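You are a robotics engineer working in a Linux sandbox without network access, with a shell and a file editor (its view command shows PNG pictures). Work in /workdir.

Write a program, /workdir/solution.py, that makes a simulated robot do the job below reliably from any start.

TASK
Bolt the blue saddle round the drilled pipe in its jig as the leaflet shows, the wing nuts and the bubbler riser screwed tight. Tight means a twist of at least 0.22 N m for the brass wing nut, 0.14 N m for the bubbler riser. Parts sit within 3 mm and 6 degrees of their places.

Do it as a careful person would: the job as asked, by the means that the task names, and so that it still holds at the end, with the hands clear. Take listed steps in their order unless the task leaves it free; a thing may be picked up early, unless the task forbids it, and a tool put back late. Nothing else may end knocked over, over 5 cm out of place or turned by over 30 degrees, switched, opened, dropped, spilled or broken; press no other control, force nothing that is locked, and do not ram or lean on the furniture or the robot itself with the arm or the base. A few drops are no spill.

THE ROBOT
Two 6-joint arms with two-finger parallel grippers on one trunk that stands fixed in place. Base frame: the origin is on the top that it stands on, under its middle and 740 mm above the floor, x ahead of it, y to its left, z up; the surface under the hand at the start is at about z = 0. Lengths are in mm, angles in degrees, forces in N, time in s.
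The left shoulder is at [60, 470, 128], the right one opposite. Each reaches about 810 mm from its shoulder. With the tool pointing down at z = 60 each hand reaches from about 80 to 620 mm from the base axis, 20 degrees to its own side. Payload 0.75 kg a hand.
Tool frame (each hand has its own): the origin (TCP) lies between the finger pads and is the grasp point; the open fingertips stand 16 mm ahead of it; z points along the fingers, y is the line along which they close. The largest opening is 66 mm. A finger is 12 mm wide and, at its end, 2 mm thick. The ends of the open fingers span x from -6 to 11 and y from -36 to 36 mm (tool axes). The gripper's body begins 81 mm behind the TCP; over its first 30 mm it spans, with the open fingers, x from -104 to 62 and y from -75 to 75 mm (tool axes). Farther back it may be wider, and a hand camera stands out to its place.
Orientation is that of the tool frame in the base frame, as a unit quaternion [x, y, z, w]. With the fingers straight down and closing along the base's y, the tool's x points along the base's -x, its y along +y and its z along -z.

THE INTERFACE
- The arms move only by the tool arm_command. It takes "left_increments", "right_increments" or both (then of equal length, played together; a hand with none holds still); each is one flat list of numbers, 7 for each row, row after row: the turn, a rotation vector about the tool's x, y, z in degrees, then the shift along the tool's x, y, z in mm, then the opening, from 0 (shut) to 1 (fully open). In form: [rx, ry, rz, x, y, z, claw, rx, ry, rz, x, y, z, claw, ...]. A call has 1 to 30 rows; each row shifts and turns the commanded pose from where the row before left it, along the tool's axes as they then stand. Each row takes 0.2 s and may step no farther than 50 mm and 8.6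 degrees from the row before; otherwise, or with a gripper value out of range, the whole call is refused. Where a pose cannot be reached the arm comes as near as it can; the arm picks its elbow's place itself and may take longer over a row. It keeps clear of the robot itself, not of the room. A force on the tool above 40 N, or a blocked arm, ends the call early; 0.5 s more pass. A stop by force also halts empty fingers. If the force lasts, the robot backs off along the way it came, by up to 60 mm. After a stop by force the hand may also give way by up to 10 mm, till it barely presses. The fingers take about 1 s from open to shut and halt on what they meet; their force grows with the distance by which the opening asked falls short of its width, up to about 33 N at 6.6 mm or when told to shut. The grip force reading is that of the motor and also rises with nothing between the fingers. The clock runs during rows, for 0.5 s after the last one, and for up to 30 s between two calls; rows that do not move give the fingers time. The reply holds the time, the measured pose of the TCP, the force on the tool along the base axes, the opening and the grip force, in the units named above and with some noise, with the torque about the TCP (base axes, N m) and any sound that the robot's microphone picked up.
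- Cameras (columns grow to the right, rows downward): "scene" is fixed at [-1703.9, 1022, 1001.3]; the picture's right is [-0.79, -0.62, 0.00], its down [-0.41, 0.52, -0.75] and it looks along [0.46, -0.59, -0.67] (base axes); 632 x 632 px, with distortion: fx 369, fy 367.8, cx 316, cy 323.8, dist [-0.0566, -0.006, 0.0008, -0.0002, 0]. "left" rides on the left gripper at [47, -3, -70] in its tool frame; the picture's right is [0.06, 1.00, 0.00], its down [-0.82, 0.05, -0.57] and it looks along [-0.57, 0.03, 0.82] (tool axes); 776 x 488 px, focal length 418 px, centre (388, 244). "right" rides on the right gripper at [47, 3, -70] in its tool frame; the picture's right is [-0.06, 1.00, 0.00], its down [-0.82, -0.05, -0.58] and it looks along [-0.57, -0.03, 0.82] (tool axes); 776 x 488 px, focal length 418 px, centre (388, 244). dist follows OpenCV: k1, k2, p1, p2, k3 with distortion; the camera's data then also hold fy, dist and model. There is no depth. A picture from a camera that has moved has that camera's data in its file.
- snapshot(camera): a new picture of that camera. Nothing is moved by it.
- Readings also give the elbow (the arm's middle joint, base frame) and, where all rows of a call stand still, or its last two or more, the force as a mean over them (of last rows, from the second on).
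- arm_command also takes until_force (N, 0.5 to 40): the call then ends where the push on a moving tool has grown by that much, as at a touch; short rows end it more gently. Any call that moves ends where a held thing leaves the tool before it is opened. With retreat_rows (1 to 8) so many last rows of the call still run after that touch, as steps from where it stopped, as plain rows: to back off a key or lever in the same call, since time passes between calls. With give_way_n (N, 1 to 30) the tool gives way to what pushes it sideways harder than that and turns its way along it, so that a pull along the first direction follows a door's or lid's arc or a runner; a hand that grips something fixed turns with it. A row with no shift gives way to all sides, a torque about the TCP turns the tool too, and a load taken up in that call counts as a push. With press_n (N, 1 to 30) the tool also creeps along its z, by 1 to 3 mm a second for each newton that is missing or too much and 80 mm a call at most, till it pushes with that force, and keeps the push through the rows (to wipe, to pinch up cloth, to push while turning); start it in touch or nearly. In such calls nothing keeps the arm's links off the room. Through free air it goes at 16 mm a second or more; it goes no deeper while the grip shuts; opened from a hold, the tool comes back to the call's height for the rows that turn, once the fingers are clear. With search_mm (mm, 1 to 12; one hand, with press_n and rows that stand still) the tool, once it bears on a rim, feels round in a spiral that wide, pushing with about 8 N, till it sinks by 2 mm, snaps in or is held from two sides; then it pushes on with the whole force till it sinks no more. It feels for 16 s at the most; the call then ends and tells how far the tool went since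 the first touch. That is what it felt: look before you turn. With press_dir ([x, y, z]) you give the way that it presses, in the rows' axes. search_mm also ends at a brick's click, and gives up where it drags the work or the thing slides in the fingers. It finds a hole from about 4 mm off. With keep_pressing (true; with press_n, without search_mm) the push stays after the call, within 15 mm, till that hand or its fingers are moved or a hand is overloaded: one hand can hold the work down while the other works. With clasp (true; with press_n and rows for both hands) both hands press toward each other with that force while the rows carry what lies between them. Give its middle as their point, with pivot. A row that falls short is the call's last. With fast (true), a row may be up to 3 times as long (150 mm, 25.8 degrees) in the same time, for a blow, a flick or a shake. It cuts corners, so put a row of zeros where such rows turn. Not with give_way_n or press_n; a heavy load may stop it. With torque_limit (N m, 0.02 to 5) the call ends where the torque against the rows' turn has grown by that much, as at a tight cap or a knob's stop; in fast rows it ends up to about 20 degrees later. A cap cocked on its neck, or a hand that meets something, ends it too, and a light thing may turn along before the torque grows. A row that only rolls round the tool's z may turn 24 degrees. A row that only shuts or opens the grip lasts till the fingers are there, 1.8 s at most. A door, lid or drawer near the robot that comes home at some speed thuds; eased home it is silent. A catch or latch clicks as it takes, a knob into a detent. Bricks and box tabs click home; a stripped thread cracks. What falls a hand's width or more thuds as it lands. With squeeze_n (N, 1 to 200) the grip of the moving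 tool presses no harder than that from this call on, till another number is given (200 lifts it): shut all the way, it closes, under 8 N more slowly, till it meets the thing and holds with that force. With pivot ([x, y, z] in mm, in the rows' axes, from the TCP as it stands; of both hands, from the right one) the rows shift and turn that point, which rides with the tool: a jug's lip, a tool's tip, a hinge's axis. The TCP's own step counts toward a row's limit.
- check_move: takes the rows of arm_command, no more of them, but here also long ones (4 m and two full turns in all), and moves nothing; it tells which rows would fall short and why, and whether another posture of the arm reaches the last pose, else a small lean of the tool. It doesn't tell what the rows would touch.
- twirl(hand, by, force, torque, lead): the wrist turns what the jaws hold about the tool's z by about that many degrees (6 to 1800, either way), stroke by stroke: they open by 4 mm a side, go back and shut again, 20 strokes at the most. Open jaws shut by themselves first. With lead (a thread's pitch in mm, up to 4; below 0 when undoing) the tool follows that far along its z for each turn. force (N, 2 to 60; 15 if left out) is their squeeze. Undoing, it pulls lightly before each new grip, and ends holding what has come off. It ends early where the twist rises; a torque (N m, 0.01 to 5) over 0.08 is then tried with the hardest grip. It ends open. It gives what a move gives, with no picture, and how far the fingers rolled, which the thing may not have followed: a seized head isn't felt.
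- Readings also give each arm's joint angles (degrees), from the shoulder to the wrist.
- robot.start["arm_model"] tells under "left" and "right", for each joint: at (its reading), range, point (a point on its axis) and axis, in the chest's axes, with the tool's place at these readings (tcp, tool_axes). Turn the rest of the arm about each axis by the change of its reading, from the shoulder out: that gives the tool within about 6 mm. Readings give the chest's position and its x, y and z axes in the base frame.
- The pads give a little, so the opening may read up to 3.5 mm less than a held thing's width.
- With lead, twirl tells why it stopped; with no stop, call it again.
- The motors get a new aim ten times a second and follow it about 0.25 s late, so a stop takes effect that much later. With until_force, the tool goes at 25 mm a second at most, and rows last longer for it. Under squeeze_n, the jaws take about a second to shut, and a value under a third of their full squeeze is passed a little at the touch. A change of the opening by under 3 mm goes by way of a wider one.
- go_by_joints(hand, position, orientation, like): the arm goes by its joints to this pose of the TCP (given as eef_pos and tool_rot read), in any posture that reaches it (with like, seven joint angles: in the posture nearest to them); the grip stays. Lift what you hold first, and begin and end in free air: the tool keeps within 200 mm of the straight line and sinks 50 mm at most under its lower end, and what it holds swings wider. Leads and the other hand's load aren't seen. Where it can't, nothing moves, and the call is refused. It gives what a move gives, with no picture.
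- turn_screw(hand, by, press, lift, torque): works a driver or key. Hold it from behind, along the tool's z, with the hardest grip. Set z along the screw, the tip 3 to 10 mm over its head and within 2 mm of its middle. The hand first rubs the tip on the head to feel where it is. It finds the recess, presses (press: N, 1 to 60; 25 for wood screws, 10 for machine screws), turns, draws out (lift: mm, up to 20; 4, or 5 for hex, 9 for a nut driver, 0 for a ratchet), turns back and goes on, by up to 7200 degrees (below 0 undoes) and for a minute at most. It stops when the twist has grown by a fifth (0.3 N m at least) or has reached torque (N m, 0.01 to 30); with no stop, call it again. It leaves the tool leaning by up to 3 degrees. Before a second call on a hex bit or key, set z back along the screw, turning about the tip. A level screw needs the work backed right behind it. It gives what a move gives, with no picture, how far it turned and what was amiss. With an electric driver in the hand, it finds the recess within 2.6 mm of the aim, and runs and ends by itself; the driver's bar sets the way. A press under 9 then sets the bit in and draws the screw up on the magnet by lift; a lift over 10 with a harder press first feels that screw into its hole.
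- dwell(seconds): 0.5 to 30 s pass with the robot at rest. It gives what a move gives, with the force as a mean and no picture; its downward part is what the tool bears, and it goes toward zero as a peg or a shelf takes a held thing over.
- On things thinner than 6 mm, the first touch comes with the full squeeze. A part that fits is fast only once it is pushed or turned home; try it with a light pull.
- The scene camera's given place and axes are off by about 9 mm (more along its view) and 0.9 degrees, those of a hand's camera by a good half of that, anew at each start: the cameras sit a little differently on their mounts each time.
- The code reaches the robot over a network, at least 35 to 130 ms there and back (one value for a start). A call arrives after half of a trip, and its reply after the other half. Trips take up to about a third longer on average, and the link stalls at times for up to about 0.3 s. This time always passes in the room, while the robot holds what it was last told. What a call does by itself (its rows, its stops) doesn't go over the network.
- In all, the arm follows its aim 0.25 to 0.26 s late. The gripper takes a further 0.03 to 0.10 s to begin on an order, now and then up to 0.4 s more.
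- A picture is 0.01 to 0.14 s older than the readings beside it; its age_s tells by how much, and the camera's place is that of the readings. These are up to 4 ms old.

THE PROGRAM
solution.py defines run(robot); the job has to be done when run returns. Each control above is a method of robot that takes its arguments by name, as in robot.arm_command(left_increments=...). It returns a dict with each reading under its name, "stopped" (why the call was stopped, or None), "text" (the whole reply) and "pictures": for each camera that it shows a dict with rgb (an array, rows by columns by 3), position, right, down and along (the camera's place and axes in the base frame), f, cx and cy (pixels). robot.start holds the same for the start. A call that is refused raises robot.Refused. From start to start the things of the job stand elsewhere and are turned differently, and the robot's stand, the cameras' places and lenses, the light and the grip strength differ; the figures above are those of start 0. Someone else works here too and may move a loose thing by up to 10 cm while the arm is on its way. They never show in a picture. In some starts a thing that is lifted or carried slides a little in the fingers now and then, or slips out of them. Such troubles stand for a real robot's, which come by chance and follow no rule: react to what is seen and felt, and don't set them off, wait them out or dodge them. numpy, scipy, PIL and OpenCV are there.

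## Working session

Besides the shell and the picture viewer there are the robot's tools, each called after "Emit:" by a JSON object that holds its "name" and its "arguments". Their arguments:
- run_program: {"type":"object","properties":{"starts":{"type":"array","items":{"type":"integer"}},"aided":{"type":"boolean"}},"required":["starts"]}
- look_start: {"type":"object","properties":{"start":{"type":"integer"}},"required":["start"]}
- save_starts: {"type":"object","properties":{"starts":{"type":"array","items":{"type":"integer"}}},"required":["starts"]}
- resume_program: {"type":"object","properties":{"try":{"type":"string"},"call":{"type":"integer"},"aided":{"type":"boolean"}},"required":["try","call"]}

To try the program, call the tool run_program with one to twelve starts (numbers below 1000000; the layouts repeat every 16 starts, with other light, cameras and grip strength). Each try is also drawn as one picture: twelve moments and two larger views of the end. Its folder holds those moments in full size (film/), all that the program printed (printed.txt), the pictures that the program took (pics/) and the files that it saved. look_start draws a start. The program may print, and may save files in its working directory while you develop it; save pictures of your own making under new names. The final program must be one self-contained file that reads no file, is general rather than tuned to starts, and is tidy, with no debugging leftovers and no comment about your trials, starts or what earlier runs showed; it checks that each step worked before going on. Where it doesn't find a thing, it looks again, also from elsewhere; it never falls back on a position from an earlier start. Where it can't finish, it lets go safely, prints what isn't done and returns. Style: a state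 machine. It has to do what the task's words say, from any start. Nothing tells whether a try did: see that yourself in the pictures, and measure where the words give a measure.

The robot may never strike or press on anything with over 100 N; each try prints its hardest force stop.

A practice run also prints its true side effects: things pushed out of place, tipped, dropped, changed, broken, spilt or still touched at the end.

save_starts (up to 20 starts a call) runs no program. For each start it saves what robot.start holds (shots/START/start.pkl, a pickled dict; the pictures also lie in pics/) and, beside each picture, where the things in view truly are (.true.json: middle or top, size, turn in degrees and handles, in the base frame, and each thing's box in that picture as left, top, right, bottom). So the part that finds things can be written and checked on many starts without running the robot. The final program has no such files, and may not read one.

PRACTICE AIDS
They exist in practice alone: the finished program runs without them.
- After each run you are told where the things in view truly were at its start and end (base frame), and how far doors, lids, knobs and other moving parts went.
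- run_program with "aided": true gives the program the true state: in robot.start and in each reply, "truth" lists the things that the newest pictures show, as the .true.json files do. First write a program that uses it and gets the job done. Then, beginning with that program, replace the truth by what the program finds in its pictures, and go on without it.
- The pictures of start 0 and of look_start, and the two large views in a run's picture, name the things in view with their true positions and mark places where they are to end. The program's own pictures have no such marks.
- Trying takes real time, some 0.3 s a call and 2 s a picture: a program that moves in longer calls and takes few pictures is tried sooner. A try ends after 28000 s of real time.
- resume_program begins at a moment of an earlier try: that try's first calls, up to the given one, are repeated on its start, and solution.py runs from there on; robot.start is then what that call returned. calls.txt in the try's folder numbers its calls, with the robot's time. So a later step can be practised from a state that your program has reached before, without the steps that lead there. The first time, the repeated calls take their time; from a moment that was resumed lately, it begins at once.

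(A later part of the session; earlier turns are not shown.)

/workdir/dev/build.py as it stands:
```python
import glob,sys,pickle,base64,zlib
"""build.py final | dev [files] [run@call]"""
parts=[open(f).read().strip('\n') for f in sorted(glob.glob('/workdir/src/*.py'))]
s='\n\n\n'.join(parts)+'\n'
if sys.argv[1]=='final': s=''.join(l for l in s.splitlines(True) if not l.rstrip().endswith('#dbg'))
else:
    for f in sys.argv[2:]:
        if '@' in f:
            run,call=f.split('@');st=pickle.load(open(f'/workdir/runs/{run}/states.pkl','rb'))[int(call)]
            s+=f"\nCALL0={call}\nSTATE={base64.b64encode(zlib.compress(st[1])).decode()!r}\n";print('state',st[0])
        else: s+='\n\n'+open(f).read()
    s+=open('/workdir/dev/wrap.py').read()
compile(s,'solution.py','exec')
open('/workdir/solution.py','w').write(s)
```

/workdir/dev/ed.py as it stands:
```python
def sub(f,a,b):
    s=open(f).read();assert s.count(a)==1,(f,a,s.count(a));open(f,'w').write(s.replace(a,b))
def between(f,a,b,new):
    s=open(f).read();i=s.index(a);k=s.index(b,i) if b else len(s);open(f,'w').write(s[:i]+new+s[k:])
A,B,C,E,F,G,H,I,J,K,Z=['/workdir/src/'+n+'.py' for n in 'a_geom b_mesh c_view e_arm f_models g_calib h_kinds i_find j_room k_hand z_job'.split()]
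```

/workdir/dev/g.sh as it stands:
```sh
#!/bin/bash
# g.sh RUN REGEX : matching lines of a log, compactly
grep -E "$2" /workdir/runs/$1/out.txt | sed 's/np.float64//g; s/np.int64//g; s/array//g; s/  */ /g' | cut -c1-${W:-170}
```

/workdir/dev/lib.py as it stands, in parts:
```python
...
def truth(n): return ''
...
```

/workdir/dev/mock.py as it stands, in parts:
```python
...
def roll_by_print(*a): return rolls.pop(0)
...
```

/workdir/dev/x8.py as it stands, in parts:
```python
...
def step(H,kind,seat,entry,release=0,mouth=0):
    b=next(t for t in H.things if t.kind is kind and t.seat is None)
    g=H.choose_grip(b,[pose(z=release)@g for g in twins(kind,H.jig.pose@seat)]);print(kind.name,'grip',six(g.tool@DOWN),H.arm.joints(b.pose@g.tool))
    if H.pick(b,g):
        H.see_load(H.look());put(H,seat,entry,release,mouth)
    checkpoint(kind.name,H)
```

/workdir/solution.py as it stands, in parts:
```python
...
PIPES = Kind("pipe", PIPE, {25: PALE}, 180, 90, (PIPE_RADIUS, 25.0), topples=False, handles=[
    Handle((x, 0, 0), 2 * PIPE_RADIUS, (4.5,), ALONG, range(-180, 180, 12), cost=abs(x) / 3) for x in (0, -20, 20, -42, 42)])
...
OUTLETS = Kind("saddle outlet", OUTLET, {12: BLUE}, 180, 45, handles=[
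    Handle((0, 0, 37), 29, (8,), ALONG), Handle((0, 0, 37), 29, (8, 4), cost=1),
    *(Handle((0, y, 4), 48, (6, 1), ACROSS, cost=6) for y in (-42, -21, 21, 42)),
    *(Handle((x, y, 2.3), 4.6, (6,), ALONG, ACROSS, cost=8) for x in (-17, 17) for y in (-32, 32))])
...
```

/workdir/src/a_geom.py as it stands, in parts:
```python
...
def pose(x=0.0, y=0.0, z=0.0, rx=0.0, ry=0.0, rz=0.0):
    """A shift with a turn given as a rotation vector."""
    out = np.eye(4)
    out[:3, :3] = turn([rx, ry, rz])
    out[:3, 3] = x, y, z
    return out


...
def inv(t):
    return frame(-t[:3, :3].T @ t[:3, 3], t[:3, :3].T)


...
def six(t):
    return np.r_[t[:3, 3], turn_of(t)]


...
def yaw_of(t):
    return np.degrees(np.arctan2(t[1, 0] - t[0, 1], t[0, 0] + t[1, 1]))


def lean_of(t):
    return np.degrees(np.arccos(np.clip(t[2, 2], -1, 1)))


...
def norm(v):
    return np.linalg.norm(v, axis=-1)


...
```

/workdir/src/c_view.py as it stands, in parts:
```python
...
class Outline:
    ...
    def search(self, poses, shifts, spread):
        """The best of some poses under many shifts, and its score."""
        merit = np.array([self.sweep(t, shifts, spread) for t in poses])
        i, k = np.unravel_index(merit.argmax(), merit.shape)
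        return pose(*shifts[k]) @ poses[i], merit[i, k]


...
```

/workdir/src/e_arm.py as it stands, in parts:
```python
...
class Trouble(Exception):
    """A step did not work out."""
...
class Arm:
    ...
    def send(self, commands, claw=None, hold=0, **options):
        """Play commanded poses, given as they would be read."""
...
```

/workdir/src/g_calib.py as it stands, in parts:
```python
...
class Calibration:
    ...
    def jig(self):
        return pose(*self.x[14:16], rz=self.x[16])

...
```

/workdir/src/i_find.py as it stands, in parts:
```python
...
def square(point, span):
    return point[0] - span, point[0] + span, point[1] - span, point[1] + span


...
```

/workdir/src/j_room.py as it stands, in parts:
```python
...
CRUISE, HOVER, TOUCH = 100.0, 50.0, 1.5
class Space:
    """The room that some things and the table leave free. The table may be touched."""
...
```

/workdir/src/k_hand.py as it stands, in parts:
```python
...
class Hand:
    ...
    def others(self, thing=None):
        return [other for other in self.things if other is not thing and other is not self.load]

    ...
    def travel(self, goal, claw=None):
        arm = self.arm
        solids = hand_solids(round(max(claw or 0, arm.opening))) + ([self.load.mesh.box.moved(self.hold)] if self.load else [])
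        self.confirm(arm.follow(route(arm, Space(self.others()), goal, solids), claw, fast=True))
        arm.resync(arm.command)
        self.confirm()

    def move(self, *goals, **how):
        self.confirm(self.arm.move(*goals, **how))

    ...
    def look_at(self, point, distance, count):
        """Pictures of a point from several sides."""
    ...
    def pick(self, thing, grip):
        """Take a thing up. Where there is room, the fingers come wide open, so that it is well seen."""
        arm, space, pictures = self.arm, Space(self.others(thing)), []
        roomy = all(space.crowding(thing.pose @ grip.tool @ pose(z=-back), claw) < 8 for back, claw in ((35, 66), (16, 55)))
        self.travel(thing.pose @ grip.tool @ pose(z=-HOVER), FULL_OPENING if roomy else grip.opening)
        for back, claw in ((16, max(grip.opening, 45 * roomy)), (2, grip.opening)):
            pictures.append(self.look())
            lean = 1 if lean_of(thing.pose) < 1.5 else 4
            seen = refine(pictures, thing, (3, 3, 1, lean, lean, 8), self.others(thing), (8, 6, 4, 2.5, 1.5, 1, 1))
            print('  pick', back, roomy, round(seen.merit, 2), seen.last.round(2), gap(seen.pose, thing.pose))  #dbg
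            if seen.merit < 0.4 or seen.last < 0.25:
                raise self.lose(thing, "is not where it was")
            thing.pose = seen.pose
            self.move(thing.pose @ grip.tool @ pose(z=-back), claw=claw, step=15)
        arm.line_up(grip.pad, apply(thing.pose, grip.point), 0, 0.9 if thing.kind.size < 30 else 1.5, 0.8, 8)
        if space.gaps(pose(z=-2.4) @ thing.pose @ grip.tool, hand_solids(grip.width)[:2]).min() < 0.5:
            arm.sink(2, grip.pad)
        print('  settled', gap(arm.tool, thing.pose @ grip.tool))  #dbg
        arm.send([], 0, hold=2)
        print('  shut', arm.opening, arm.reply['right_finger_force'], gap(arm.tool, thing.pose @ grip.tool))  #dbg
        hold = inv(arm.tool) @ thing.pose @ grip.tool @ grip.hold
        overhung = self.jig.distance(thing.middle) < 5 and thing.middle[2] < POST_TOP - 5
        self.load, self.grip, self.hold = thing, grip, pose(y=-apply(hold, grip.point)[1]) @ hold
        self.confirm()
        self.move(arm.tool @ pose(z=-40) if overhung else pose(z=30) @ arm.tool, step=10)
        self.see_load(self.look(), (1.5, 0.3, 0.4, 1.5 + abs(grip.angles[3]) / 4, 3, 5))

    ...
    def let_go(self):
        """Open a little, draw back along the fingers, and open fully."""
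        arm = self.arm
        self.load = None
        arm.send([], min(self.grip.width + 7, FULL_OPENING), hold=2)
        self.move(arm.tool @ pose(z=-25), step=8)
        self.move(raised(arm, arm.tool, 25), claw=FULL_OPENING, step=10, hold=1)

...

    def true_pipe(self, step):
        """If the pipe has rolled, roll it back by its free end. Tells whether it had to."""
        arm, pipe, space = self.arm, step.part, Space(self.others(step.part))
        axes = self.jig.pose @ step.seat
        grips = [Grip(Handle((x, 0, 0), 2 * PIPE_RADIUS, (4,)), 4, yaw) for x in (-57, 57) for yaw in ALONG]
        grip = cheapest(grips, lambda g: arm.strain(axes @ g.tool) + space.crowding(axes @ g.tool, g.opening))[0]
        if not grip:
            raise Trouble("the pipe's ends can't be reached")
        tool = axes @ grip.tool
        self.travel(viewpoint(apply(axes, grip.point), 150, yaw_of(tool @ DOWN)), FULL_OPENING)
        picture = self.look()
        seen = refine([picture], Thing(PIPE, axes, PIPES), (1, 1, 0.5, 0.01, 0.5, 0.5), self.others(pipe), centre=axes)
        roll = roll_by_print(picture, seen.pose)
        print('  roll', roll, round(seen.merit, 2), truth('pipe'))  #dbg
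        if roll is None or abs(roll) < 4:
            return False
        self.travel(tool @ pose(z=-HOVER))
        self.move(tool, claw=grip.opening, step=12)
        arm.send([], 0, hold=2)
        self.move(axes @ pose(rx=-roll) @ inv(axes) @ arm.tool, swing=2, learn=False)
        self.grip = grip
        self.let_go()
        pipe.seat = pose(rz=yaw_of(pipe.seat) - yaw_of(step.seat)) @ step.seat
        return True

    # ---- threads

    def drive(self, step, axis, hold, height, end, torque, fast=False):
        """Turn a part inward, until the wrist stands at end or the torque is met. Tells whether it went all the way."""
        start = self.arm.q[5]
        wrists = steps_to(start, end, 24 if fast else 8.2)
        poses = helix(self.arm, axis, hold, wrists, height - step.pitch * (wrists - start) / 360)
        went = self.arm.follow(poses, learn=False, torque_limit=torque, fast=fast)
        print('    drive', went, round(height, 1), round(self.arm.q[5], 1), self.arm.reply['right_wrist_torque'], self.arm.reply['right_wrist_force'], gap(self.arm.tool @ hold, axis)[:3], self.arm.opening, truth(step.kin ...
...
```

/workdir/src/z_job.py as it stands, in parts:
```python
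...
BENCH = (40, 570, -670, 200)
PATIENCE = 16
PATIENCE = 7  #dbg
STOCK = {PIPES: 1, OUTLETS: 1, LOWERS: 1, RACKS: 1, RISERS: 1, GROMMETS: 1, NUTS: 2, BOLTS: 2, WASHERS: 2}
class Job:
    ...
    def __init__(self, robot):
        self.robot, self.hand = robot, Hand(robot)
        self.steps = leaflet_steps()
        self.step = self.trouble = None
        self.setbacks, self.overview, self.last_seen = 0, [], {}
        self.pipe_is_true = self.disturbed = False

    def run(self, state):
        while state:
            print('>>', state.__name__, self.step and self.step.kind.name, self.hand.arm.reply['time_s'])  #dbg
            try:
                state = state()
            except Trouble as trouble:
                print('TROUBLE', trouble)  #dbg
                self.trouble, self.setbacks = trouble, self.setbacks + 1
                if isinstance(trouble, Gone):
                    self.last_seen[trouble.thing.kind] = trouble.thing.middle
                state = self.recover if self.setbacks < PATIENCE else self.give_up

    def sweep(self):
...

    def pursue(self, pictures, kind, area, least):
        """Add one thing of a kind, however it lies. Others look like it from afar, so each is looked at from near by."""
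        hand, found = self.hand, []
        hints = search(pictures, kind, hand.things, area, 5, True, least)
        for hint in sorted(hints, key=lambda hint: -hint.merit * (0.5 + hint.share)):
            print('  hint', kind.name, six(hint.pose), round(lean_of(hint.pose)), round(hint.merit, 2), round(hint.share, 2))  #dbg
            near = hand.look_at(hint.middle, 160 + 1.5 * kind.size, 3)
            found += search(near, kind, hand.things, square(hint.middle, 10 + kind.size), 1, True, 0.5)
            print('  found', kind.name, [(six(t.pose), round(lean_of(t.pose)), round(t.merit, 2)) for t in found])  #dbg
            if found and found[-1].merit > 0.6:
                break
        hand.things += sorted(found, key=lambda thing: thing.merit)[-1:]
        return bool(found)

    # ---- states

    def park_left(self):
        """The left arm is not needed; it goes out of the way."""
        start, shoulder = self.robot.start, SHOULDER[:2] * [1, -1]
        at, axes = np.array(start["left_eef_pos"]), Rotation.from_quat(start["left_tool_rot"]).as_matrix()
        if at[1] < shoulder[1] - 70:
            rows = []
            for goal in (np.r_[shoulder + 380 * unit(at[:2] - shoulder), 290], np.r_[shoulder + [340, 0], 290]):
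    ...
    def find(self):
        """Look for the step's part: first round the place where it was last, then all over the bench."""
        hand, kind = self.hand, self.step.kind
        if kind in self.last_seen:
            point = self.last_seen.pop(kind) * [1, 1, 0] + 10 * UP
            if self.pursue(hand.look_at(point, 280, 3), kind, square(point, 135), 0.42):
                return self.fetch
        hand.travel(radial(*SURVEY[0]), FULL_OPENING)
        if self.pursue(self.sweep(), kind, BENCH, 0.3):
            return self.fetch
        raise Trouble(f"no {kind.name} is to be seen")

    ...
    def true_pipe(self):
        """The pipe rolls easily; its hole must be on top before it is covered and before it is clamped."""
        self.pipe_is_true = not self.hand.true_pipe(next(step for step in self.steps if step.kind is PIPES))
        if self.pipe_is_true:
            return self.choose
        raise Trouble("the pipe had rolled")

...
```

```bash
cd /workdir; for r in 020_start1 020_start3 022_start8 023_start21 024_start37 024_start25; do echo "# $r"; grep -E '^  grip|^  pick' runs/$r/out.txt | awk '/grip/{printf "\n%s %s:", $2,$3} /pick/{printf " %s/%s", $4,$5}' | tr '\n' ';'; echo; done
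```

```text
# 020_start1
;bolt 1.7: 0.74/[-0.36 0.74/[;bolt 2.6: 0.73/[-0.42 0.74/[;lower saddle: 0.82/[ 0.81/[;pipe 1.6: 0.92/[ 0.91/[-0.1;grommet 0.0: 0.74/[-0.3 0.68/[;saddle outlet: 0.63/[ 0.61/[-0.16;saddle outlet: 0.59/[ 0.57/[-0.02;saddle outlet: 0.58/[ 0.58/[-0.06;saddle outlet: 0.6/[ 0.57/[;saddle outlet: 0.59/[ 0.56/[;saddle outlet: 0.58/[ 0.57/[-0.08;washer 4.0: 0.97/[ 0.83/[-0.11;washer 4.9: 0.95/[ 0.93/[-0.13;wing nut: 0.78/[ 0.75/[-0.01;wing nut:;wing nut:;wing nut:;wing nut:;wing nut:;wing nut:;wing nut:;wing nut:;wing nut:;wing nut:;wing nut:;wing nut:;wing nut:;wing nut:;wing nut:;wing nut:;wing nut:;wing nut:;wing nut:;wing nut:;wing nut:;wing nut:
# 020_start3
;bolt 0.0: 0.75/[-0.6 0.8/[-0.17;bolt 0.0: 0.69/[-0.6 0.69/[-0.1;lower saddle: 0.82/[-0.62 0.78/[-0.01;pipe 1.3: 0.96/[-0.1 0.9/[;grommet 0.0: 0.76/[-0.23 0.67/[;saddle outlet: 0.66/[-0.28 0.56/[-0.03;washer 5.2: 0.97/[-0.66 0.97/[;washer 4.1: 0.93/[-0.64 0.83/[-0.08;wing nut: 0.76/[-0.39 0.76/[;wing nut:;wing nut:;wing nut:;wing nut:;wing nut:;wing nut:;wing nut:;wing nut:;wing nut:;wing nut:;wing nut:;wing nut:;wing nut:;wing nut:;wing nut:;wing nut:;wing nut:;wing nut:;wing nut:;wing nut:;wing nut:;wing nut:
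# 022_start8
;bolt 0.1: 0.79/[ 0.76/[-0.22;bolt 2.6: 0.75/[ 0.73/[-0.43;lower saddle: 0.9/[-1.28 0.85/[;pipe 1.6: 0.93/[-0.43 0.92/[-0.04;grommet 7.3: 0.79/[-1.32 0.79/[;saddle outlet: 0.65/[-0.36 0.63/[-0.06;washer 0.2: 0.96/[-0.78 0.84/[;washer 1.4: 0.94/[-1.3 0.81/[-0.21;wing nut: 0.75/[-0.91 0.72/[-0.02;wing nut: 0.02/[-1.47;wing nut: 0.81/[-0.06 0.79/[-0.18;bubbler riser: 0.47/[ 0.49/[-0.08
# 023_start21
;bolt 0.0: 0.85/0.89 0.82/0.82;bolt 0.6: 0.81/0.84 0.81/0.82;lower saddle: 0.91/0.92 0.92/0.92;pipe 2.5: 0.94/0.95 0.92/0.92;grommet 0.8: 0.1/0.11;grommet 2.4: 0.22/0.23;grommet 0.6: 0.16/0.17;grommet 15.4: 0.23/0.24;grommet 2.4: 0.19/0.19;grommet 2.4: 0.22/0.23;grommet inf:;grommet 24.7: 0.73/0.76 0.72/0.73
# 024_start37
;bolt 0.0: 0.75/0.79 0.75/0.73;bolt 0.6: 0.76/0.8 0.8/0.85;lower saddle: 0.92/0.93 0.93/0.93;pipe 3.4: 0.93/0.94 0.93/0.94;grommet inf:;grommet 24.3: 0.78/0.81 0.78/0.81;grommet inf:;grommet 45.3: 0.43/0.46 0.43/0.41;grommet inf:;grommet 25.9: 0.73/0.76 0.75/0.76
# 024_start25
;bolt 0.0: 0.75/0.79 0.76/0.75;bolt 1.0: 0.66/0.69 0.63/0.71;lower saddle: 0.91/0.93 0.8/0.92;pipe 3.1: 0.85/0.86 0.82/0.9;grommet 2.5: 0.71/0.73 0.44/0.58;grommet 0.0: 0.77/0.8 0.8/0.82;saddle outlet: 0.66/0.66 0.6/0.6;washer 3.9: 0.91/0.96 0.93/0.94
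```

```bash
cd /workdir; W=190 dev/g.sh 024_start25 '^>>|seated|roll|TROUBLE|gate' | sed -n '22,95p'
```

```text
 seated bolt 0.78 0.83 [ 0.01 0.09 -0.03 -0.54 -0.27 -2. ] [39.32 -0.39 34.84 -0. -0.08 -4.64] []
 seated bolt 0.0 0.0 [ 0.01 -0. 0. 0. 0.01 -0.02] [-40.57 -1.58 35. -1.9 1.45 -0.42] []
>> choose lower saddle half 182.3
>> fetch pipe 182.3
>> fit pipe 198.0
 gate 20 (0, 0) 0 jig 0.5813126689876699 [-0.12 -0.42 21.94 -0.24 -0.15 -0.16]
>> check pipe 231.8
 seated pipe 0.95 0.95 [ 1.25 1.43 -0.06 -0.16 2.01 -0.19] [ 1.24 1.44 47.54 -1.72 1.43 -90.16] []
 seated bolt 0.74 0.76 [ 0.81 0.12 0.13 -0.32 0.96 0.62] [40.13 -0.27 34.97 -0.37 0.86 -4.02] []
 seated bolt 0.81 0.81 [ 1.25 1.22 -0.02 0.94 -0.74 5.23] [-39.34 -0.35 34.98 -1.01 0.62 4.83] []
>> choose pipe 231.8
>> fetch grommet 231.8
>> fit grommet 248.8
 seated pipe 0.91 0.91 [ 0.03 0.45 0.12 -0.34 0.9 -0.19] [ 1.27 1.88 47.65 -2.7 1.86 -90.34] []
 gate 8.5 (0, 0) [0. 0.] jig 0.8996868211637211 [ 0.52 0.58 10.79 -0.01 -0.16 0.05]
 gate 2.5 (0, 0) [0. 0.] jig 0.8958758081320979 [ 0.49 0.58 5.24 -0.04 0.04 -0.18]
>> check grommet 275.7
 seated grommet 0.7 0.7 [ 0.46 -0.09 0.24 0.44 -0.03 -0. ] [ 2.58 1.95 56.04 0.42 -0.14 30.21] []
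 seated bolt 0.65 0.7 [-0.04 0.13 -0. 0.43 0.14 0.16] [40.08 -0.14 34.97 0.04 1.02 -3.85] []
 seated bolt 0.69 0.69 [ 0.16 0.17 0. 0.81 -0.17 -1. ] [-39.18 -0.18 34.98 -0.21 0.43 3.83] []
>> choose grommet 275.7
>> true_pipe saddle outlet 275.7
 roll 4.703362638512729 0.83 []
TROUBLE the pipe had rolled
>> recover saddle outlet 290.7
>> choose saddle outlet 293.0
>> review saddle outlet 293.0
>> check grommet 293.0
 seated grommet 0.0 0.0 [ 0. 0. 0. 0. -0. -0.] [ 2.58 1.95 56.04 0.42 -0.14 30.21] []
 seated grommet 0.79 0.79 [-2.58 -0.15 -0.57 -0.43 4.94 0.4 ] [-0.01 1.78 55.47 1.27 4.81 30.58] []
TROUBLE the grommet sits badly
>> recover grommet 300.4
>> choose grommet 304.4
>> review grommet 304.4
>> check pipe 304.4
 seated pipe 0.95 0.95 [ 0.37 0.47 -0.17 0.22 -1.04 0.45] [ 0.37 0.48 47.43 0.99 -0.64 -89.91] []
 seated bolt 0.62 0.62 [ 0.06 -0.13 -0. -0.08 -0.21 0.3 ] [40.14 -0.27 34.96 -0.03 0.81 -3.55] []
 seated bolt 0.69 0.74 [-0.23 -0.28 0.01 0.12 -0.2 0.94] [-39.41 -0.46 34.99 -0.09 0.23 4.77] []
>> choose pipe 304.4
>> fetch grommet 304.4
>> fit grommet 318.4
 seated pipe 0.8 0.8 [-0.21 0.2 0.34 -0.03 -0.3 0.25] [ 0.15 0.67 47.77 1.21 -0.89 -89.65] []
 gate 8.5 (0, 0) [-0. 0.] jig 0.9197536518167033 [ 0.29 0.34 10.2 -0.09 -0.12 -0.09]
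 gate 2.5 (0, 0) [-0. 0.] jig 0.9389898273902556 [ 0.52 0.35 4.67 0.12 -0.03 0.43]
>> check grommet 349.4
 seated grommet 0.81 0.81 [ 1.03 0.44 -0.08 0.33 -6.95 -0.03] [ 0.79 1.05 55.72 -2.38 -6.73 45.28] []
 seated bolt 0.68 0.76 [-0.08 0.14 0.01 -0.19 0.13 0.13] [40.06 -0.13 34.97 -0.22 0.94 -3.43] []
 seated bolt 0.77 0.77 [ 0.13 0.22 0.03 0.01 -0.17 -1.15] [-39.29 -0.24 35.01 -0.09 0.05 3.62] []
>> choose grommet 349.4
>> true_pipe saddle outlet 349.4
 roll -1.726914758396184 0.97 []
>> choose saddle outlet 353.1
>> fetch saddle outlet 353.1
>> fit saddle outlet 365.5
 gate 16.9 (0, 0) 0 jig 0.7733690545187587 [ 0.33 0.28 19.09 0.06 0.12 -0.24]
 gate 7 (0, 0) [-0.37 0.99] jig 0.7334965756860061 [-0.5 1.22 8.96 -0.17 0.15 0.2 ]
>> check saddle outlet 393.8
 seated saddle outlet 0.78 0.78 [-0.16 0.63 -0.17 -0.03 -0.02 0.03] [-0.16 0.63 49.13 -0.04 0. 90.42] []
 seated bolt 0.49 0.74 [-0.44 0.09 -0.02 0.08 -0.24 0. ] [39.61 -0.05 34.96 -0.14 0.7 -3.42] []
 seated bolt 0.54 0.73 [ 0.01 -0.19 0.01 0.16 -0.4 -0.7 ] [-39.27 -0.43 35.02 0.07 -0.35 2.92] []
>> choose saddle outlet 393.8
>> fetch washer 393.8
>> fit washer 407.5
 seated bolt 0.0 0.0 [-0. 0. -0. -0. 0. 0.] [39.61 -0.05 34.96 -0.14 0.7 -3.42] []
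 gate 11.8 (0, 0) [-0. 0.] jig 0.762216821587121 [-0.08 0.24 13.41 -0.1 -0.25 -0.09]
>> check washer 439.1
 seated washer 0.77 0.77 [-0.11 0.28 -0.07 -0.66 1.73 0. ] [39.89 0.3 54.33 0.83 1.88 90.08] []
 seated bolt 0.56 0.56 [ 0.03 -0.24 0. 0.09 -0.02 -0.5 ] [39.64 -0.28 34.96 -0.04 0.69 -3.92] []
 seated bolt 0.0 0.0 [ 0. -0. -0. -0. -0. 0.] [-39.27 -0.43 35.02 0.07 -0.35 2.92] []
 seated saddle outlet 0.71 0.71 [-0.67 -0.64 0.81 0.2 2.22 -0.41] [-0.83 -0.02 49.94 1.86 1.6 90. ] []
>> choose washer 439.1
>> fetch washer 439.1
>> find washer 439.1
TROUBLE no washer is to be seen
```

```bash
cd /workdir/dev; python3 - <<'EOF'
from ed import *
sub(K,"if seen.merit < 0.4 or seen.last < 0.25:","if seen.merit < 0.35 or seen.last < 0.25:")
between(K,"    def true_pipe(self, step):","        axes = self.jig.pose @ step.seat",'''    def true_pipe(self, step, covered):
        """If the pipe has rolled, or is too far along to be covered, put it right by its end. Tells whether it had to."""
        arm, pipe, space = self.arm, step.part, Space(self.others(step.part))
''')
between(K,"        roll = roll_by_print(picture, seen.pose)","    # ---- threads",'''        roll, along = roll_by_print(picture, seen.pose) or 0.0, pipe.seat[1, 3]
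        shift = 0.0 if covered or abs(along) < 1.5 else -along
        print('  roll', roll, along, round(seen.merit, 2), truth('pipe'))  #dbg
        if abs(roll) < 4 and not shift:
            return False
        self.travel(tool @ pose(z=-HOVER))
        self.move(tool, claw=grip.opening, step=12)
        arm.send([], 0, hold=2)
        before = inv(axes) @ arm.tool
        self.move(axes @ pose(shift, rx=-roll) @ before, swing=2, learn=False)
        along += (inv(axes) @ arm.tool @ inv(before))[0, 3]
        print('  along', along)  #dbg
        self.grip = grip
        self.let_go()
        pipe.seat = pose(y=along, rz=yaw_of(pipe.seat) - yaw_of(step.seat)) @ step.seat
        return True

''')
sub(Z,'''        self.pipe_is_true = not self.hand.true_pipe(next(step for step in self.steps if step.kind is PIPES))
        if self.pipe_is_true:
            return self.choose
        raise Trouble("the pipe had rolled")''','''        pipe = next(step for step in self.steps if step.kind is PIPES)
        self.pipe_is_true = not self.hand.true_pipe(pipe, self.step.kind is not OUTLETS)
        if self.pipe_is_true:
            return self.choose
        raise Trouble("the pipe does not lie true")''')
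between(Z,"    def pursue(self","    # ---- states",'''    def pursue(self, pictures, kind, area, least, trust):
        """Add one thing of a kind, however it lies. Others look like it from afar, so each is looked at from near by;
        what lies where the hand has reached in vain is trusted less."""
        def credit(thing):
            return thing.merit - 0.15 * sum(norm(thing.middle - point) < 20 for point in self.vain)

        hand, found = self.hand, []
        hints = search(pictures, kind, hand.things, area, 5, True, least)
        for hint in sorted(hints, key=lambda hint: -credit(hint) * (0.5 + hint.share)):
            print('  hint', kind.name, six(hint.pose), round(lean_of(hint.pose)), round(hint.merit, 2), round(hint.share, 2))  #dbg
            near = hand.look_at(hint.middle, 160 + 1.5 * kind.size, 3)
            found += search(near, kind, hand.things, square(hint.middle, 10 + kind.size), 1, True, 0.5)
            print('  found', kind.name, [(six(t.pose), round(lean_of(t.pose)), round(t.merit, 2)) for t in found])  #dbg
            if found and credit(found[-1]) > 0.62:
                break
        found = sorted((thing for thing in found if credit(thing) > trust), key=credit)[-1:]
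        hand.things += found
        return bool(found)

''')
sub(Z,"square(point, 135), 0.42):","square(point, 135), 0.42, 0.48):")
sub(Z,"kind, BENCH, 0.3):","kind, BENCH, 0.3, 0):")
sub(Z,"self.setbacks, self.overview, self.last_seen = 0, [], {}","self.setbacks, self.overview, self.last_seen, self.vain = 0, [], {}, []")
sub(Z,'''                    self.last_seen[trouble.thing.kind] = trouble.thing.middle
''','''                    self.last_seen[trouble.thing.kind] = trouble.thing.middle
                    self.vain.append(trouble.thing.middle)
''')
sub(Z,"PATIENCE = 7  #dbg","PATIENCE = 10  #dbg")
EOF
cat mock.py | head -70
```

```text
"""mock.py run call: the state machine on a perfect robot with perfect sight, to catch slips of the pen"""
exec(open("/workdir/dev/lib.py").read())
import time
RUN=sys.argv[1];J=job_at(RUN,int(sys.argv[2]));H=J.hand;A=H.arm

N=Job.__new__(Job);Hand0=Hand;Hand=lambda r:H;Job.__init__(N,None);Hand=Hand0
N.overview=shots(RUN,J,range(13));J=N
for t in H.things:
    if t.kind: t.kind=t.kind
class R:
    Refused=KeyError
    def __init__(s): s.t=0;s.at=A.command.copy();s.open=66;s.calls=0;s.pics=0
    def reply(s,stopped=None,tz=0):
        return dict(time_s=round(s.t,1),right_eef_pos=s.at[:3,3]-A.bias,right_tool_rot=Rotation.from_matrix(s.at[:3,:3]).as_quat(),right_opening=s.open,stopped=stopped,text='',
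            right_wrist_force=[0,0,0],right_wrist_torque=[0,0,tz],right_finger_force=0,**{'right_joint angles':[0]*7})
    def arm_command(s,right_increments,**k):
        rows=np.reshape(right_increments,(-1,7));assert 0<len(rows)<=30;s.calls+=1
        m=3 if k.get('fast') else 1
        if J.step and J.step.part and J.step.twist and J.step.height<.5 and 'torque_limit' in k: rows=rows[:1]
        for r in rows:
            assert norm(r[:3])<=8.6*m and norm(r[3:6])<=50*m
            s.at=s.at@pose(*r[3:6],*r[:3]);s.t+=.2;s.open=66*r[6] or 24
            q=joints_for(s.at);assert (q>JOINT_LOW-.1).all() and (q<JOINT_HIGH+.1).all(),q
        s.t+=.6
        low=J.step and J.step.part and J.step.twist and J.step.height<.5
        return s.reply('torque' if low and 'torque_limit' in k else None,1)
    def go_by_joints(s,hand,position,orientation,like):
        s.at=frame(position+A.bias,Rotation.from_quat(orientation).as_matrix());return s.reply()
    def snapshot(s,camera):
        c=s.at@CAMERA_MOUNT;s.pics+=1
        return dict(pictures=dict(right=dict(rgb=np.zeros((488,776,3),np.uint8),f=418,cx=388,cy=244,position=c[:3,3],right=c[:3,0],down=c[:3,1],along=c[:3,2])))
A.robot=H.robot=J.robot=R();A.lead=lambda q,w:np.zeros(6)
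def refine(p,t,*a,**k):
    r=Thing(t.mesh,t.pose,t.kind,.8);r.support=r.last=np.float64(.8);return r
Calibration.see_jig=lambda *a,**k:True
rolls=[5,0,0,0]
def roll_by_print(*a): return rolls.pop(0)
t0=time.time();J.run(J.choose);print(A.robot.calls,A.robot.pics,time.time()-t0)
```

```bash
cd /workdir; python3 dev/mock.py 020_start3 42 2>&1 | grep -E '^>>|TROUBLE|along|Error|line|Done|Not' | tail -32; python3 dev/build.py dev; cp -r src keep/src_025
```

```text
>> true_pipe wing nut 265.4
>> choose wing nut 268.8
>> tighten wing nut 268.8
>> choose wing nut 300.8
>> tighten wing nut 300.8
>> choose wing nut 333.8
>> tighten wing nut 333.8
>> choose wing nut 372.0
>> tighten wing nut 372.0
>> choose wing nut 410.2
>> tighten wing nut 410.2
>> choose wing nut 430.4
>> tighten wing nut 430.4
>> choose wing nut 449.0
>> tighten wing nut 449.0
>> choose wing nut 469.0
>> tighten wing nut 469.0
>> choose wing nut 489.0
>> tighten wing nut 489.0
>> choose wing nut 497.8
>> tighten wing nut 497.8
>> choose wing nut 506.6
>> fetch bubbler riser 506.6
>> fit bubbler riser 514.8
>> check bubbler riser 538.4
>> choose bubbler riser 538.4
>> tighten bubbler riser 538.4
>> choose bubbler riser 603.2
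>> tighten bubbler riser 603.2
>> choose bubbler riser 611.4
>> finish None 611.4
Done: the saddle is bolted round the pipe; the wing nuts and the riser are tight.
```

Emit:
{"name": "run_program", "arguments": {"starts": [26,28,30,31]}}

```text
start 26: the program ran to its end; ended at 1049 s after 727 calls; force stops 0; side effects: none; picture: runs/025_start26/film.png
truly, at the start (base frame, mm): lower saddle half middle [188.0, -115.0, 10.0], turned -67.0 degrees; drilled pipe middle [426.0, -352.0, 25.0], turned -85.0 degrees; saddle outlet middle [186.0, -487.0, 22.0], turned -1.0 degrees; bubbler riser middle [201.0, -301.0, 44.0], turned -89.0 degrees; green valve bonnet middle [350.0, 550.0, 29.0], turned -90.0 degrees; pipe rest middle [425.0, -352.0, 11.0], turned -85.0 degrees; valve leaflet middle [629.0, 360.0, 133.0], turned -90.0 degrees; saddle leaflet middle [601.0, -302.0, 133.0], turned -88.0 degrees; torn diaphragm middle [440.0, 230.0, 16.0], turned -90.0 degrees; test gauge middle [245.0, -700.0, 44.0], turned -90.0 degrees; pump parts board middle [160.0, -700.0, 10.0], turned -90.0 degrees; tray middle [380.0, 125.0, 12.0], turned -90.0 degrees; new diaphragm middle [270.0, 145.0, 16.0], turned -90.0 degrees
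truly, at the end (base frame, mm): lower saddle half middle [300.0, -290.0, 36.0], turned 90.0 degrees; drilled pipe middle [300.0, -290.0, 48.0], turned -90.0 degrees; orange grommet middle [300.0, -290.0, 67.0], turned -15.0 degrees; saddle outlet middle [300.0, -290.0, 72.0], turned 90.0 degrees; saddle bolt middle [260.0, -290.0, 51.0], turned 90.0 degrees; saddle washer middle [260.0, -290.0, 56.0], turned -30.0 degrees; saddle bolt middle [340.0, -290.0, 51.0], turned -32.0 degrees; saddle washer middle [340.0, -290.0, 56.0], turned -156.0 degrees; brass wing nut middle [260.0, -290.0, 68.0], turned 148.0 degrees; brass wing nut middle [340.0, -290.0, 71.0], turned 82.0 degrees; bubbler riser middle [201.0, -301.0, 44.0], turned -89.0 degrees; green valve bonnet middle [350.0, 550.0, 29.0], turned -90.0 degrees; valve leaflet middle [629.0, 360.0, 133.0], turned -90.0 degrees; torn diaphragm middle [440.0, 230.0, 16.0], turned -90.0 degrees; tray middle [380.0, 125.0, 12.0], turned -90.0 degrees; new diaphragm middle [270.0, 145.0, 16.0], turned -90.0 degrees
>> give_up wing nut 1037.9
Not done: wing nut, wing nut, bubbler riser - no wing nut is to be seen
 cpu 213

start 28: the program ran to its end; ended at 900 s after 576 calls; force stops 0; side effects: none; picture: runs/025_start28/film.png
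truly, at the start (base frame, mm): lower saddle half middle [104.0, -205.0, 10.0], turned -161.0 degrees; drilled pipe middle [361.0, -274.0, 25.0], turned -76.0 degrees; orange grommet middle [335.0, -108.0, 11.0], turned 40.0 degrees; saddle outlet middle [276.0, -520.0, 22.0], turned 77.0 degrees; brass wing nut middle [410.0, -544.0, 12.0], turned 61.0 degrees; bubbler riser middle [190.0, -378.0, 44.0], turned 67.0 degrees; valve leaflet middle [579.0, 410.0, 133.0], turned -90.0 degrees; pipe rest middle [360.0, -274.0, 11.0], turned -76.0 degrees; green valve bonnet middle [300.0, 600.0, 29.0], turned -90.0 degrees; saddle leaflet middle [546.0, -253.0, 133.0], turned -86.0 degrees; torn diaphragm middle [390.0, 280.0, 16.0], turned -90.0 degrees; washer board middle [204.0, -44.0, 8.0], turned -107.0 degrees; tray middle [330.0, 175.0, 12.0], turned -90.0 degrees; new diaphragm middle [220.0, 195.0, 16.0], turned -90.0 degrees; test gauge middle [195.0, -650.0, 44.0], turned -90.0 degrees
truly, at the end (base frame, mm): drilled pipe middle [250.0, -240.0, 48.0], turned -90.0 degrees; saddle outlet middle [250.0, -240.0, 72.0], turned -90.0 degrees; saddle washer middle [210.0, -240.0, 56.0], turned 147.0 degrees; saddle bolt middle [210.0, -240.0, 51.0], turned -36.0 degrees; brass wing nut middle [290.0, -240.0, 68.0], turned -12.0 degrees; brass wing nut middle [210.0, -240.0, 69.0], turned -32.0 degrees; bubbler riser middle [251.0, -240.0, 127.0], turned -115.0 degrees; valve leaflet middle [579.0, 410.0, 133.0], turned -90.0 degrees; pipe rest middle [362.0, -274.0, 11.0], turned -76.0 degrees; green valve bonnet middle [300.0, 600.0, 29.0], turned -90.0 degrees; torn diaphragm middle [390.0, 280.0, 16.0], turned -90.0 degrees; washer board middle [204.0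, -44.0, 8.0], turned -107.0 degrees; saddle leaflet middle [546.0, -253.0, 133.0], turned -86.0 degrees; tray middle [330.0, 175.0, 12.0], turned -90.0 degrees; new diaphragm middle [220.0, 195.0, 16.0], turned -90.0 degrees
>> finish None 898.9
Done: the saddle is bolted round the pipe; the wing nuts and the riser are tight.
 cpu 144

start 30: the program ran to its end; ended at 933 s after 581 calls; force stops 0; side effects: none; picture: runs/025_start30/film.png
truly, at the start (base frame, mm): lower saddle half middle [301.0, -6.0, 10.0], turned -122.0 degrees; drilled pipe middle [430.0, -184.0, 25.0], turned -88.0 degrees; orange grommet middle [424.0, -11.0, 11.0], turned -52.0 degrees; saddle outlet middle [486.0, -458.0, 22.0], turned 14.0 degrees; saddle bolt middle [370.0, -137.0, 15.0], turned -37.0 degrees; brass wing nut middle [306.0, -364.0, 12.0], turned -136.0 degrees; bubbler riser middle [186.0, -108.0, 44.0], turned 157.0 degrees; washer board middle [299.0, 121.0, 8.0], turned -93.0 degrees; pipe rest middle [429.0, -184.0, 11.0], turned -88.0 degrees; tray middle [380.0, 225.0, 12.0], turned -90.0 degrees; new diaphragm middle [270.0, 245.0, 16.0], turned -90.0 degrees; saddle leaflet middle [612.0, -140.0, 133.0], turned -91.0 degrees; torn diaphragm middle [440.0, 330.0, 16.0], turned -90.0 degrees; test gauge middle [245.0, -600.0, 44.0], turned -90.0 degrees
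truly, at the end (base frame, mm): lower saddle half middle [300.0, -190.0, 36.0], turned 90.0 degrees; drilled pipe middle [300.0, -189.0, 48.0], turned -90.0 degrees; orange grommet middle [300.0, -190.0, 67.0], turned -58.0 degrees; saddle outlet middle [300.0, -190.0, 72.0], turned 90.0 degrees; saddle bolt middle [260.0, -190.0, 51.0], turned 84.0 degrees; saddle washer middle [260.0, -189.0, 56.0], turned -129.0 degrees; saddle bolt middle [340.0, -190.0, 52.0], turned -160.0 degrees; brass wing nut middle [340.0, -190.0, 68.0], turned 178.0 degrees; brass wing nut middle [260.0, -190.0, 69.0], turned -57.0 degrees; bubbler riser middle [301.0, -190.0, 127.0], turned -67.0 degrees; valve leaflet middle [629.0, 460.0, 133.0], turned -90.0 degrees; torn diaphragm middle [440.0, 330.0, 16.0], turned -90.0 degrees; pipe rest middle [429.0, -184.0, 11.0], turned -88.0 degrees; green valve bonnet middle [350.0, 650.0, 29.0], turned -90.0 degrees; tray middle [380.0, 225.0, 12.0], turned -90.0 degrees; saddle leaflet middle [612.0, -140.0, 133.0], turned -91.0 degrees
>> finish None 932.0
Done: the saddle is bolted round the pipe; the wing nuts and the riser are tight.
 cpu 148

start 31: the program ran to its end; ended at 867 s after 549 calls; force stops 0; side effects: none; picture: runs/025_start31/film.png
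truly, at the start (base frame, mm): lower saddle half middle [185.0, -60.0, 10.0], turned 86.0 degrees; drilled pipe middle [407.0, -201.0, 25.0], turned -78.0 degrees; orange grommet middle [381.0, 5.0, 11.0], turned 48.0 degrees; saddle outlet middle [166.0, -189.0, 22.0], turned 87.0 degrees; saddle bolt middle [436.0, 83.0, 15.0], turned -115.0 degrees; brass wing nut middle [315.0, -474.0, 12.0], turned -101.0 degrees; bubbler riser middle [321.0, -383.0, 44.0], turned 34.0 degrees; torn diaphragm middle [440.0, 330.0, 16.0], turned -90.0 degrees; green valve bonnet middle [350.0, 650.0, 29.0], turned -90.0 degrees; valve leaflet middle [629.0, 460.0, 133.0], turned -90.0 degrees; tray middle [380.0, 225.0, 12.0], turned -90.0 degrees; new diaphragm middle [270.0, 245.0, 16.0], turned -90.0 degrees; pipe rest middle [406.0, -201.0, 11.0], turned -78.0 degrees; test gauge middle [245.0, -600.0, 44.0], turned -90.0 degrees
truly, at the end (base frame, mm): drilled pipe middle [300.0, -190.0, 48.0], turned -90.0 degrees; saddle outlet middle [300.0, -190.0, 72.0], turned 90.0 degrees; brass wing nut middle [260.0, -190.0, 68.0], turned 21.0 degrees; bubbler riser middle [299.0, -190.0, 127.0], turned -132.0 degrees; torn diaphragm middle [440.0, 330.0, 16.0], turned -90.0 degrees; green valve bonnet middle [350.0, 650.0, 29.0], turned -90.0 degrees; valve leaflet middle [629.0, 460.0, 133.0], turned -90.0 degrees; tray middle [380.0, 225.0, 12.0], turned -90.0 degrees; new diaphragm middle [270.0, 245.0, 16.0], turned -90.0 degrees; saddle leaflet middle [613.0, -173.0, 133.0], turned -88.0 degrees; washer board middle [248.0, 101.0, 8.0], turned -72.0 degrees
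>> finish None 865.7
Done: the saddle is bolted round the pipe; the wing nuts and the riser are tight.
 cpu 118
```

```bash
cd /workdir; for s in 26 28 30 31; do echo "# $s"; W=150 dev/g.sh 025_start$s 'TROUBLE|wound|!|roll|slid|along|CRASH|refused'; done; cat runs/025_start28/printed.txt | tail -5
```

```text
# 26
 roll 2.1805138368971058 0.09507162312058881 0.96 []
 slid? 0.2 0.7 [ -7.56 0.06 -4.78 -0.58 -15.98 0.8 ]
 slid? 0.4 0.39 [ 1.53 0.17 -2.23 -0.49 0.64 0.33]
 slid? 0.41 0.42 [ 1.07 -0.05 -1.8 -0.13 -0.2 0.74]
 slid? 0.41 0.4 [ 0.11 -0.03 -0.18 0.7 0.38 -1.42]
 roll 3.7780596153791564 0.09507162312058881 0.96 []
 wound 825 False 3.6
 wound 825 False 3.7
 wound 904 False 0.9
TROUBLE the fingers did not get between the wings
TROUBLE the wing nut is not in its place
TROUBLE no wing nut is to be seen
TROUBLE no wing nut is to be seen
TROUBLE no wing nut is to be seen
TROUBLE no wing nut is to be seen
TROUBLE no wing nut is to be seen
TROUBLE no wing nut is to be seen
TROUBLE no wing nut is to be seen
# 28
 slid? 0.49 0.52 [-13.87 -0.03 -4.1 0.24 -37.3 0.12]
 roll 4.013659605641813 -0.0016989196611802981 0.97 []
 along -0.3051851660970044
TROUBLE the pipe does not lie true
 roll 0.30723700721338076 -0.3051851660970044 0.97 []
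 roll 2.700032553802238 -0.3051851660970044 0.97 []
 wound 825 False 3.4
 wound 825 False 3.9
 wound 906 False 0.4
 wound 904 False 0.8
 ! 472 stopped in row 21 (right hand): the torque grew by the amount asked; the commanded pose is now the measured one ["right joints allow a turn abo
 wound 338 True -0.4
 ! 492 stopped in row 9 (right hand): the torque grew by the amount asked; the commanded pose is now the measured one ["right joints allow a turn abou
 wound 17 True 0.5
 ! 509 stopped in row 9 (right hand): the torque grew by the amount asked; the commanded pose is now the measured one ["right joints allow a turn abou
 wound 16 True -0.7
 ! 558 stopped in row 16 (right hand): the torque grew by the amount asked; the commanded pose is now the measured one ["right joints allow a turn abo
 wound 754 True 0.9
 ! 570 stopped in row 2 (right hand): the torque grew by the amount asked; the commanded pose is now the measured one ["right joints allow a turn abou
 wound 2 True 2.0
# 30
 slid? 0.49 0.54 [-11.5 0.07 8.25 -0.06 -11.34 -0.29]
 roll 3.043006964713854 -0.47216619098739443 0.97 []
TROUBLE the saddle outlet is not where it was
 roll 1.131375220910975 -0.47216619098739443 0.97 []
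 wound 826 False 3.9
 wound 826 False 3.7
 wound 904 False 0.9
 wound 904 False 1.0
 ! 481 stopped in row 20 (right hand): the torque grew by the amount asked; the commanded pose is now the measured one ["right joints allow a turn abo
 wound 328 True 0.0
 ! 500 stopped in row 5 (right hand): the torque grew by the amount asked; the commanded pose is now the measured one ["right joints allow a turn abou
 wound 42 True 1.9
 ! 514 stopped in row 9 (right hand): the torque grew by the amount asked; the commanded pose is now the measured one ["right joints allow a turn abou
 wound 13 True 0.2
 ! 563 stopped in row 15 (right hand): the torque grew by the amount asked; the commanded pose is now the measured one ["right joints allow a turn abo
 wound 745 True 0.9
 ! 576 stopped in row 3 (right hand): the torque grew by the amount asked; the commanded pose is now the measured one ["right joints allow a turn abou
 wound 2 True 1.5
# 31
 roll 2.1962542488619903 0.25135623244761973 0.97 []
 roll -2.5258534666179884 0.25135623244761973 0.96 []
 wound 827 False 3.4
 wound 827 False 3.7
 wound 904 False 0.5
 wound 903 False 0.3
 ! 448 stopped in row 19 (right hand): the torque grew by the amount asked; the commanded pose is now the measured one ["right joints allow a turn abo
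 wound 311 True -0.4
 ! 465 stopped in row 9 (right hand): the torque grew by the amount asked; the commanded pose is now the measured one ["right joints allow a turn abou
 wound 33 True 0.8
 ! 480 stopped in row 9 (right hand): the torque grew by the amount asked; the commanded pose is now the measured one ["right joints allow a turn abou
 wound 19 True 0.3
 ! 526 stopped in row 15 (right hand): the torque grew by the amount asked; the commanded pose is now the measured one ["right joints allow a turn abo
 wound 749 True 1.5
 ! 541 stopped in row 3 (right hand): the torque grew by the amount asked; the commanded pose is now the measured one ["right joints allow a turn abou
 wound 2 True 2.1
>> finish None 898.9
Done: the saddle is bolted round the pipe; the wing nuts and the riser are tight.
 cpu 144
```

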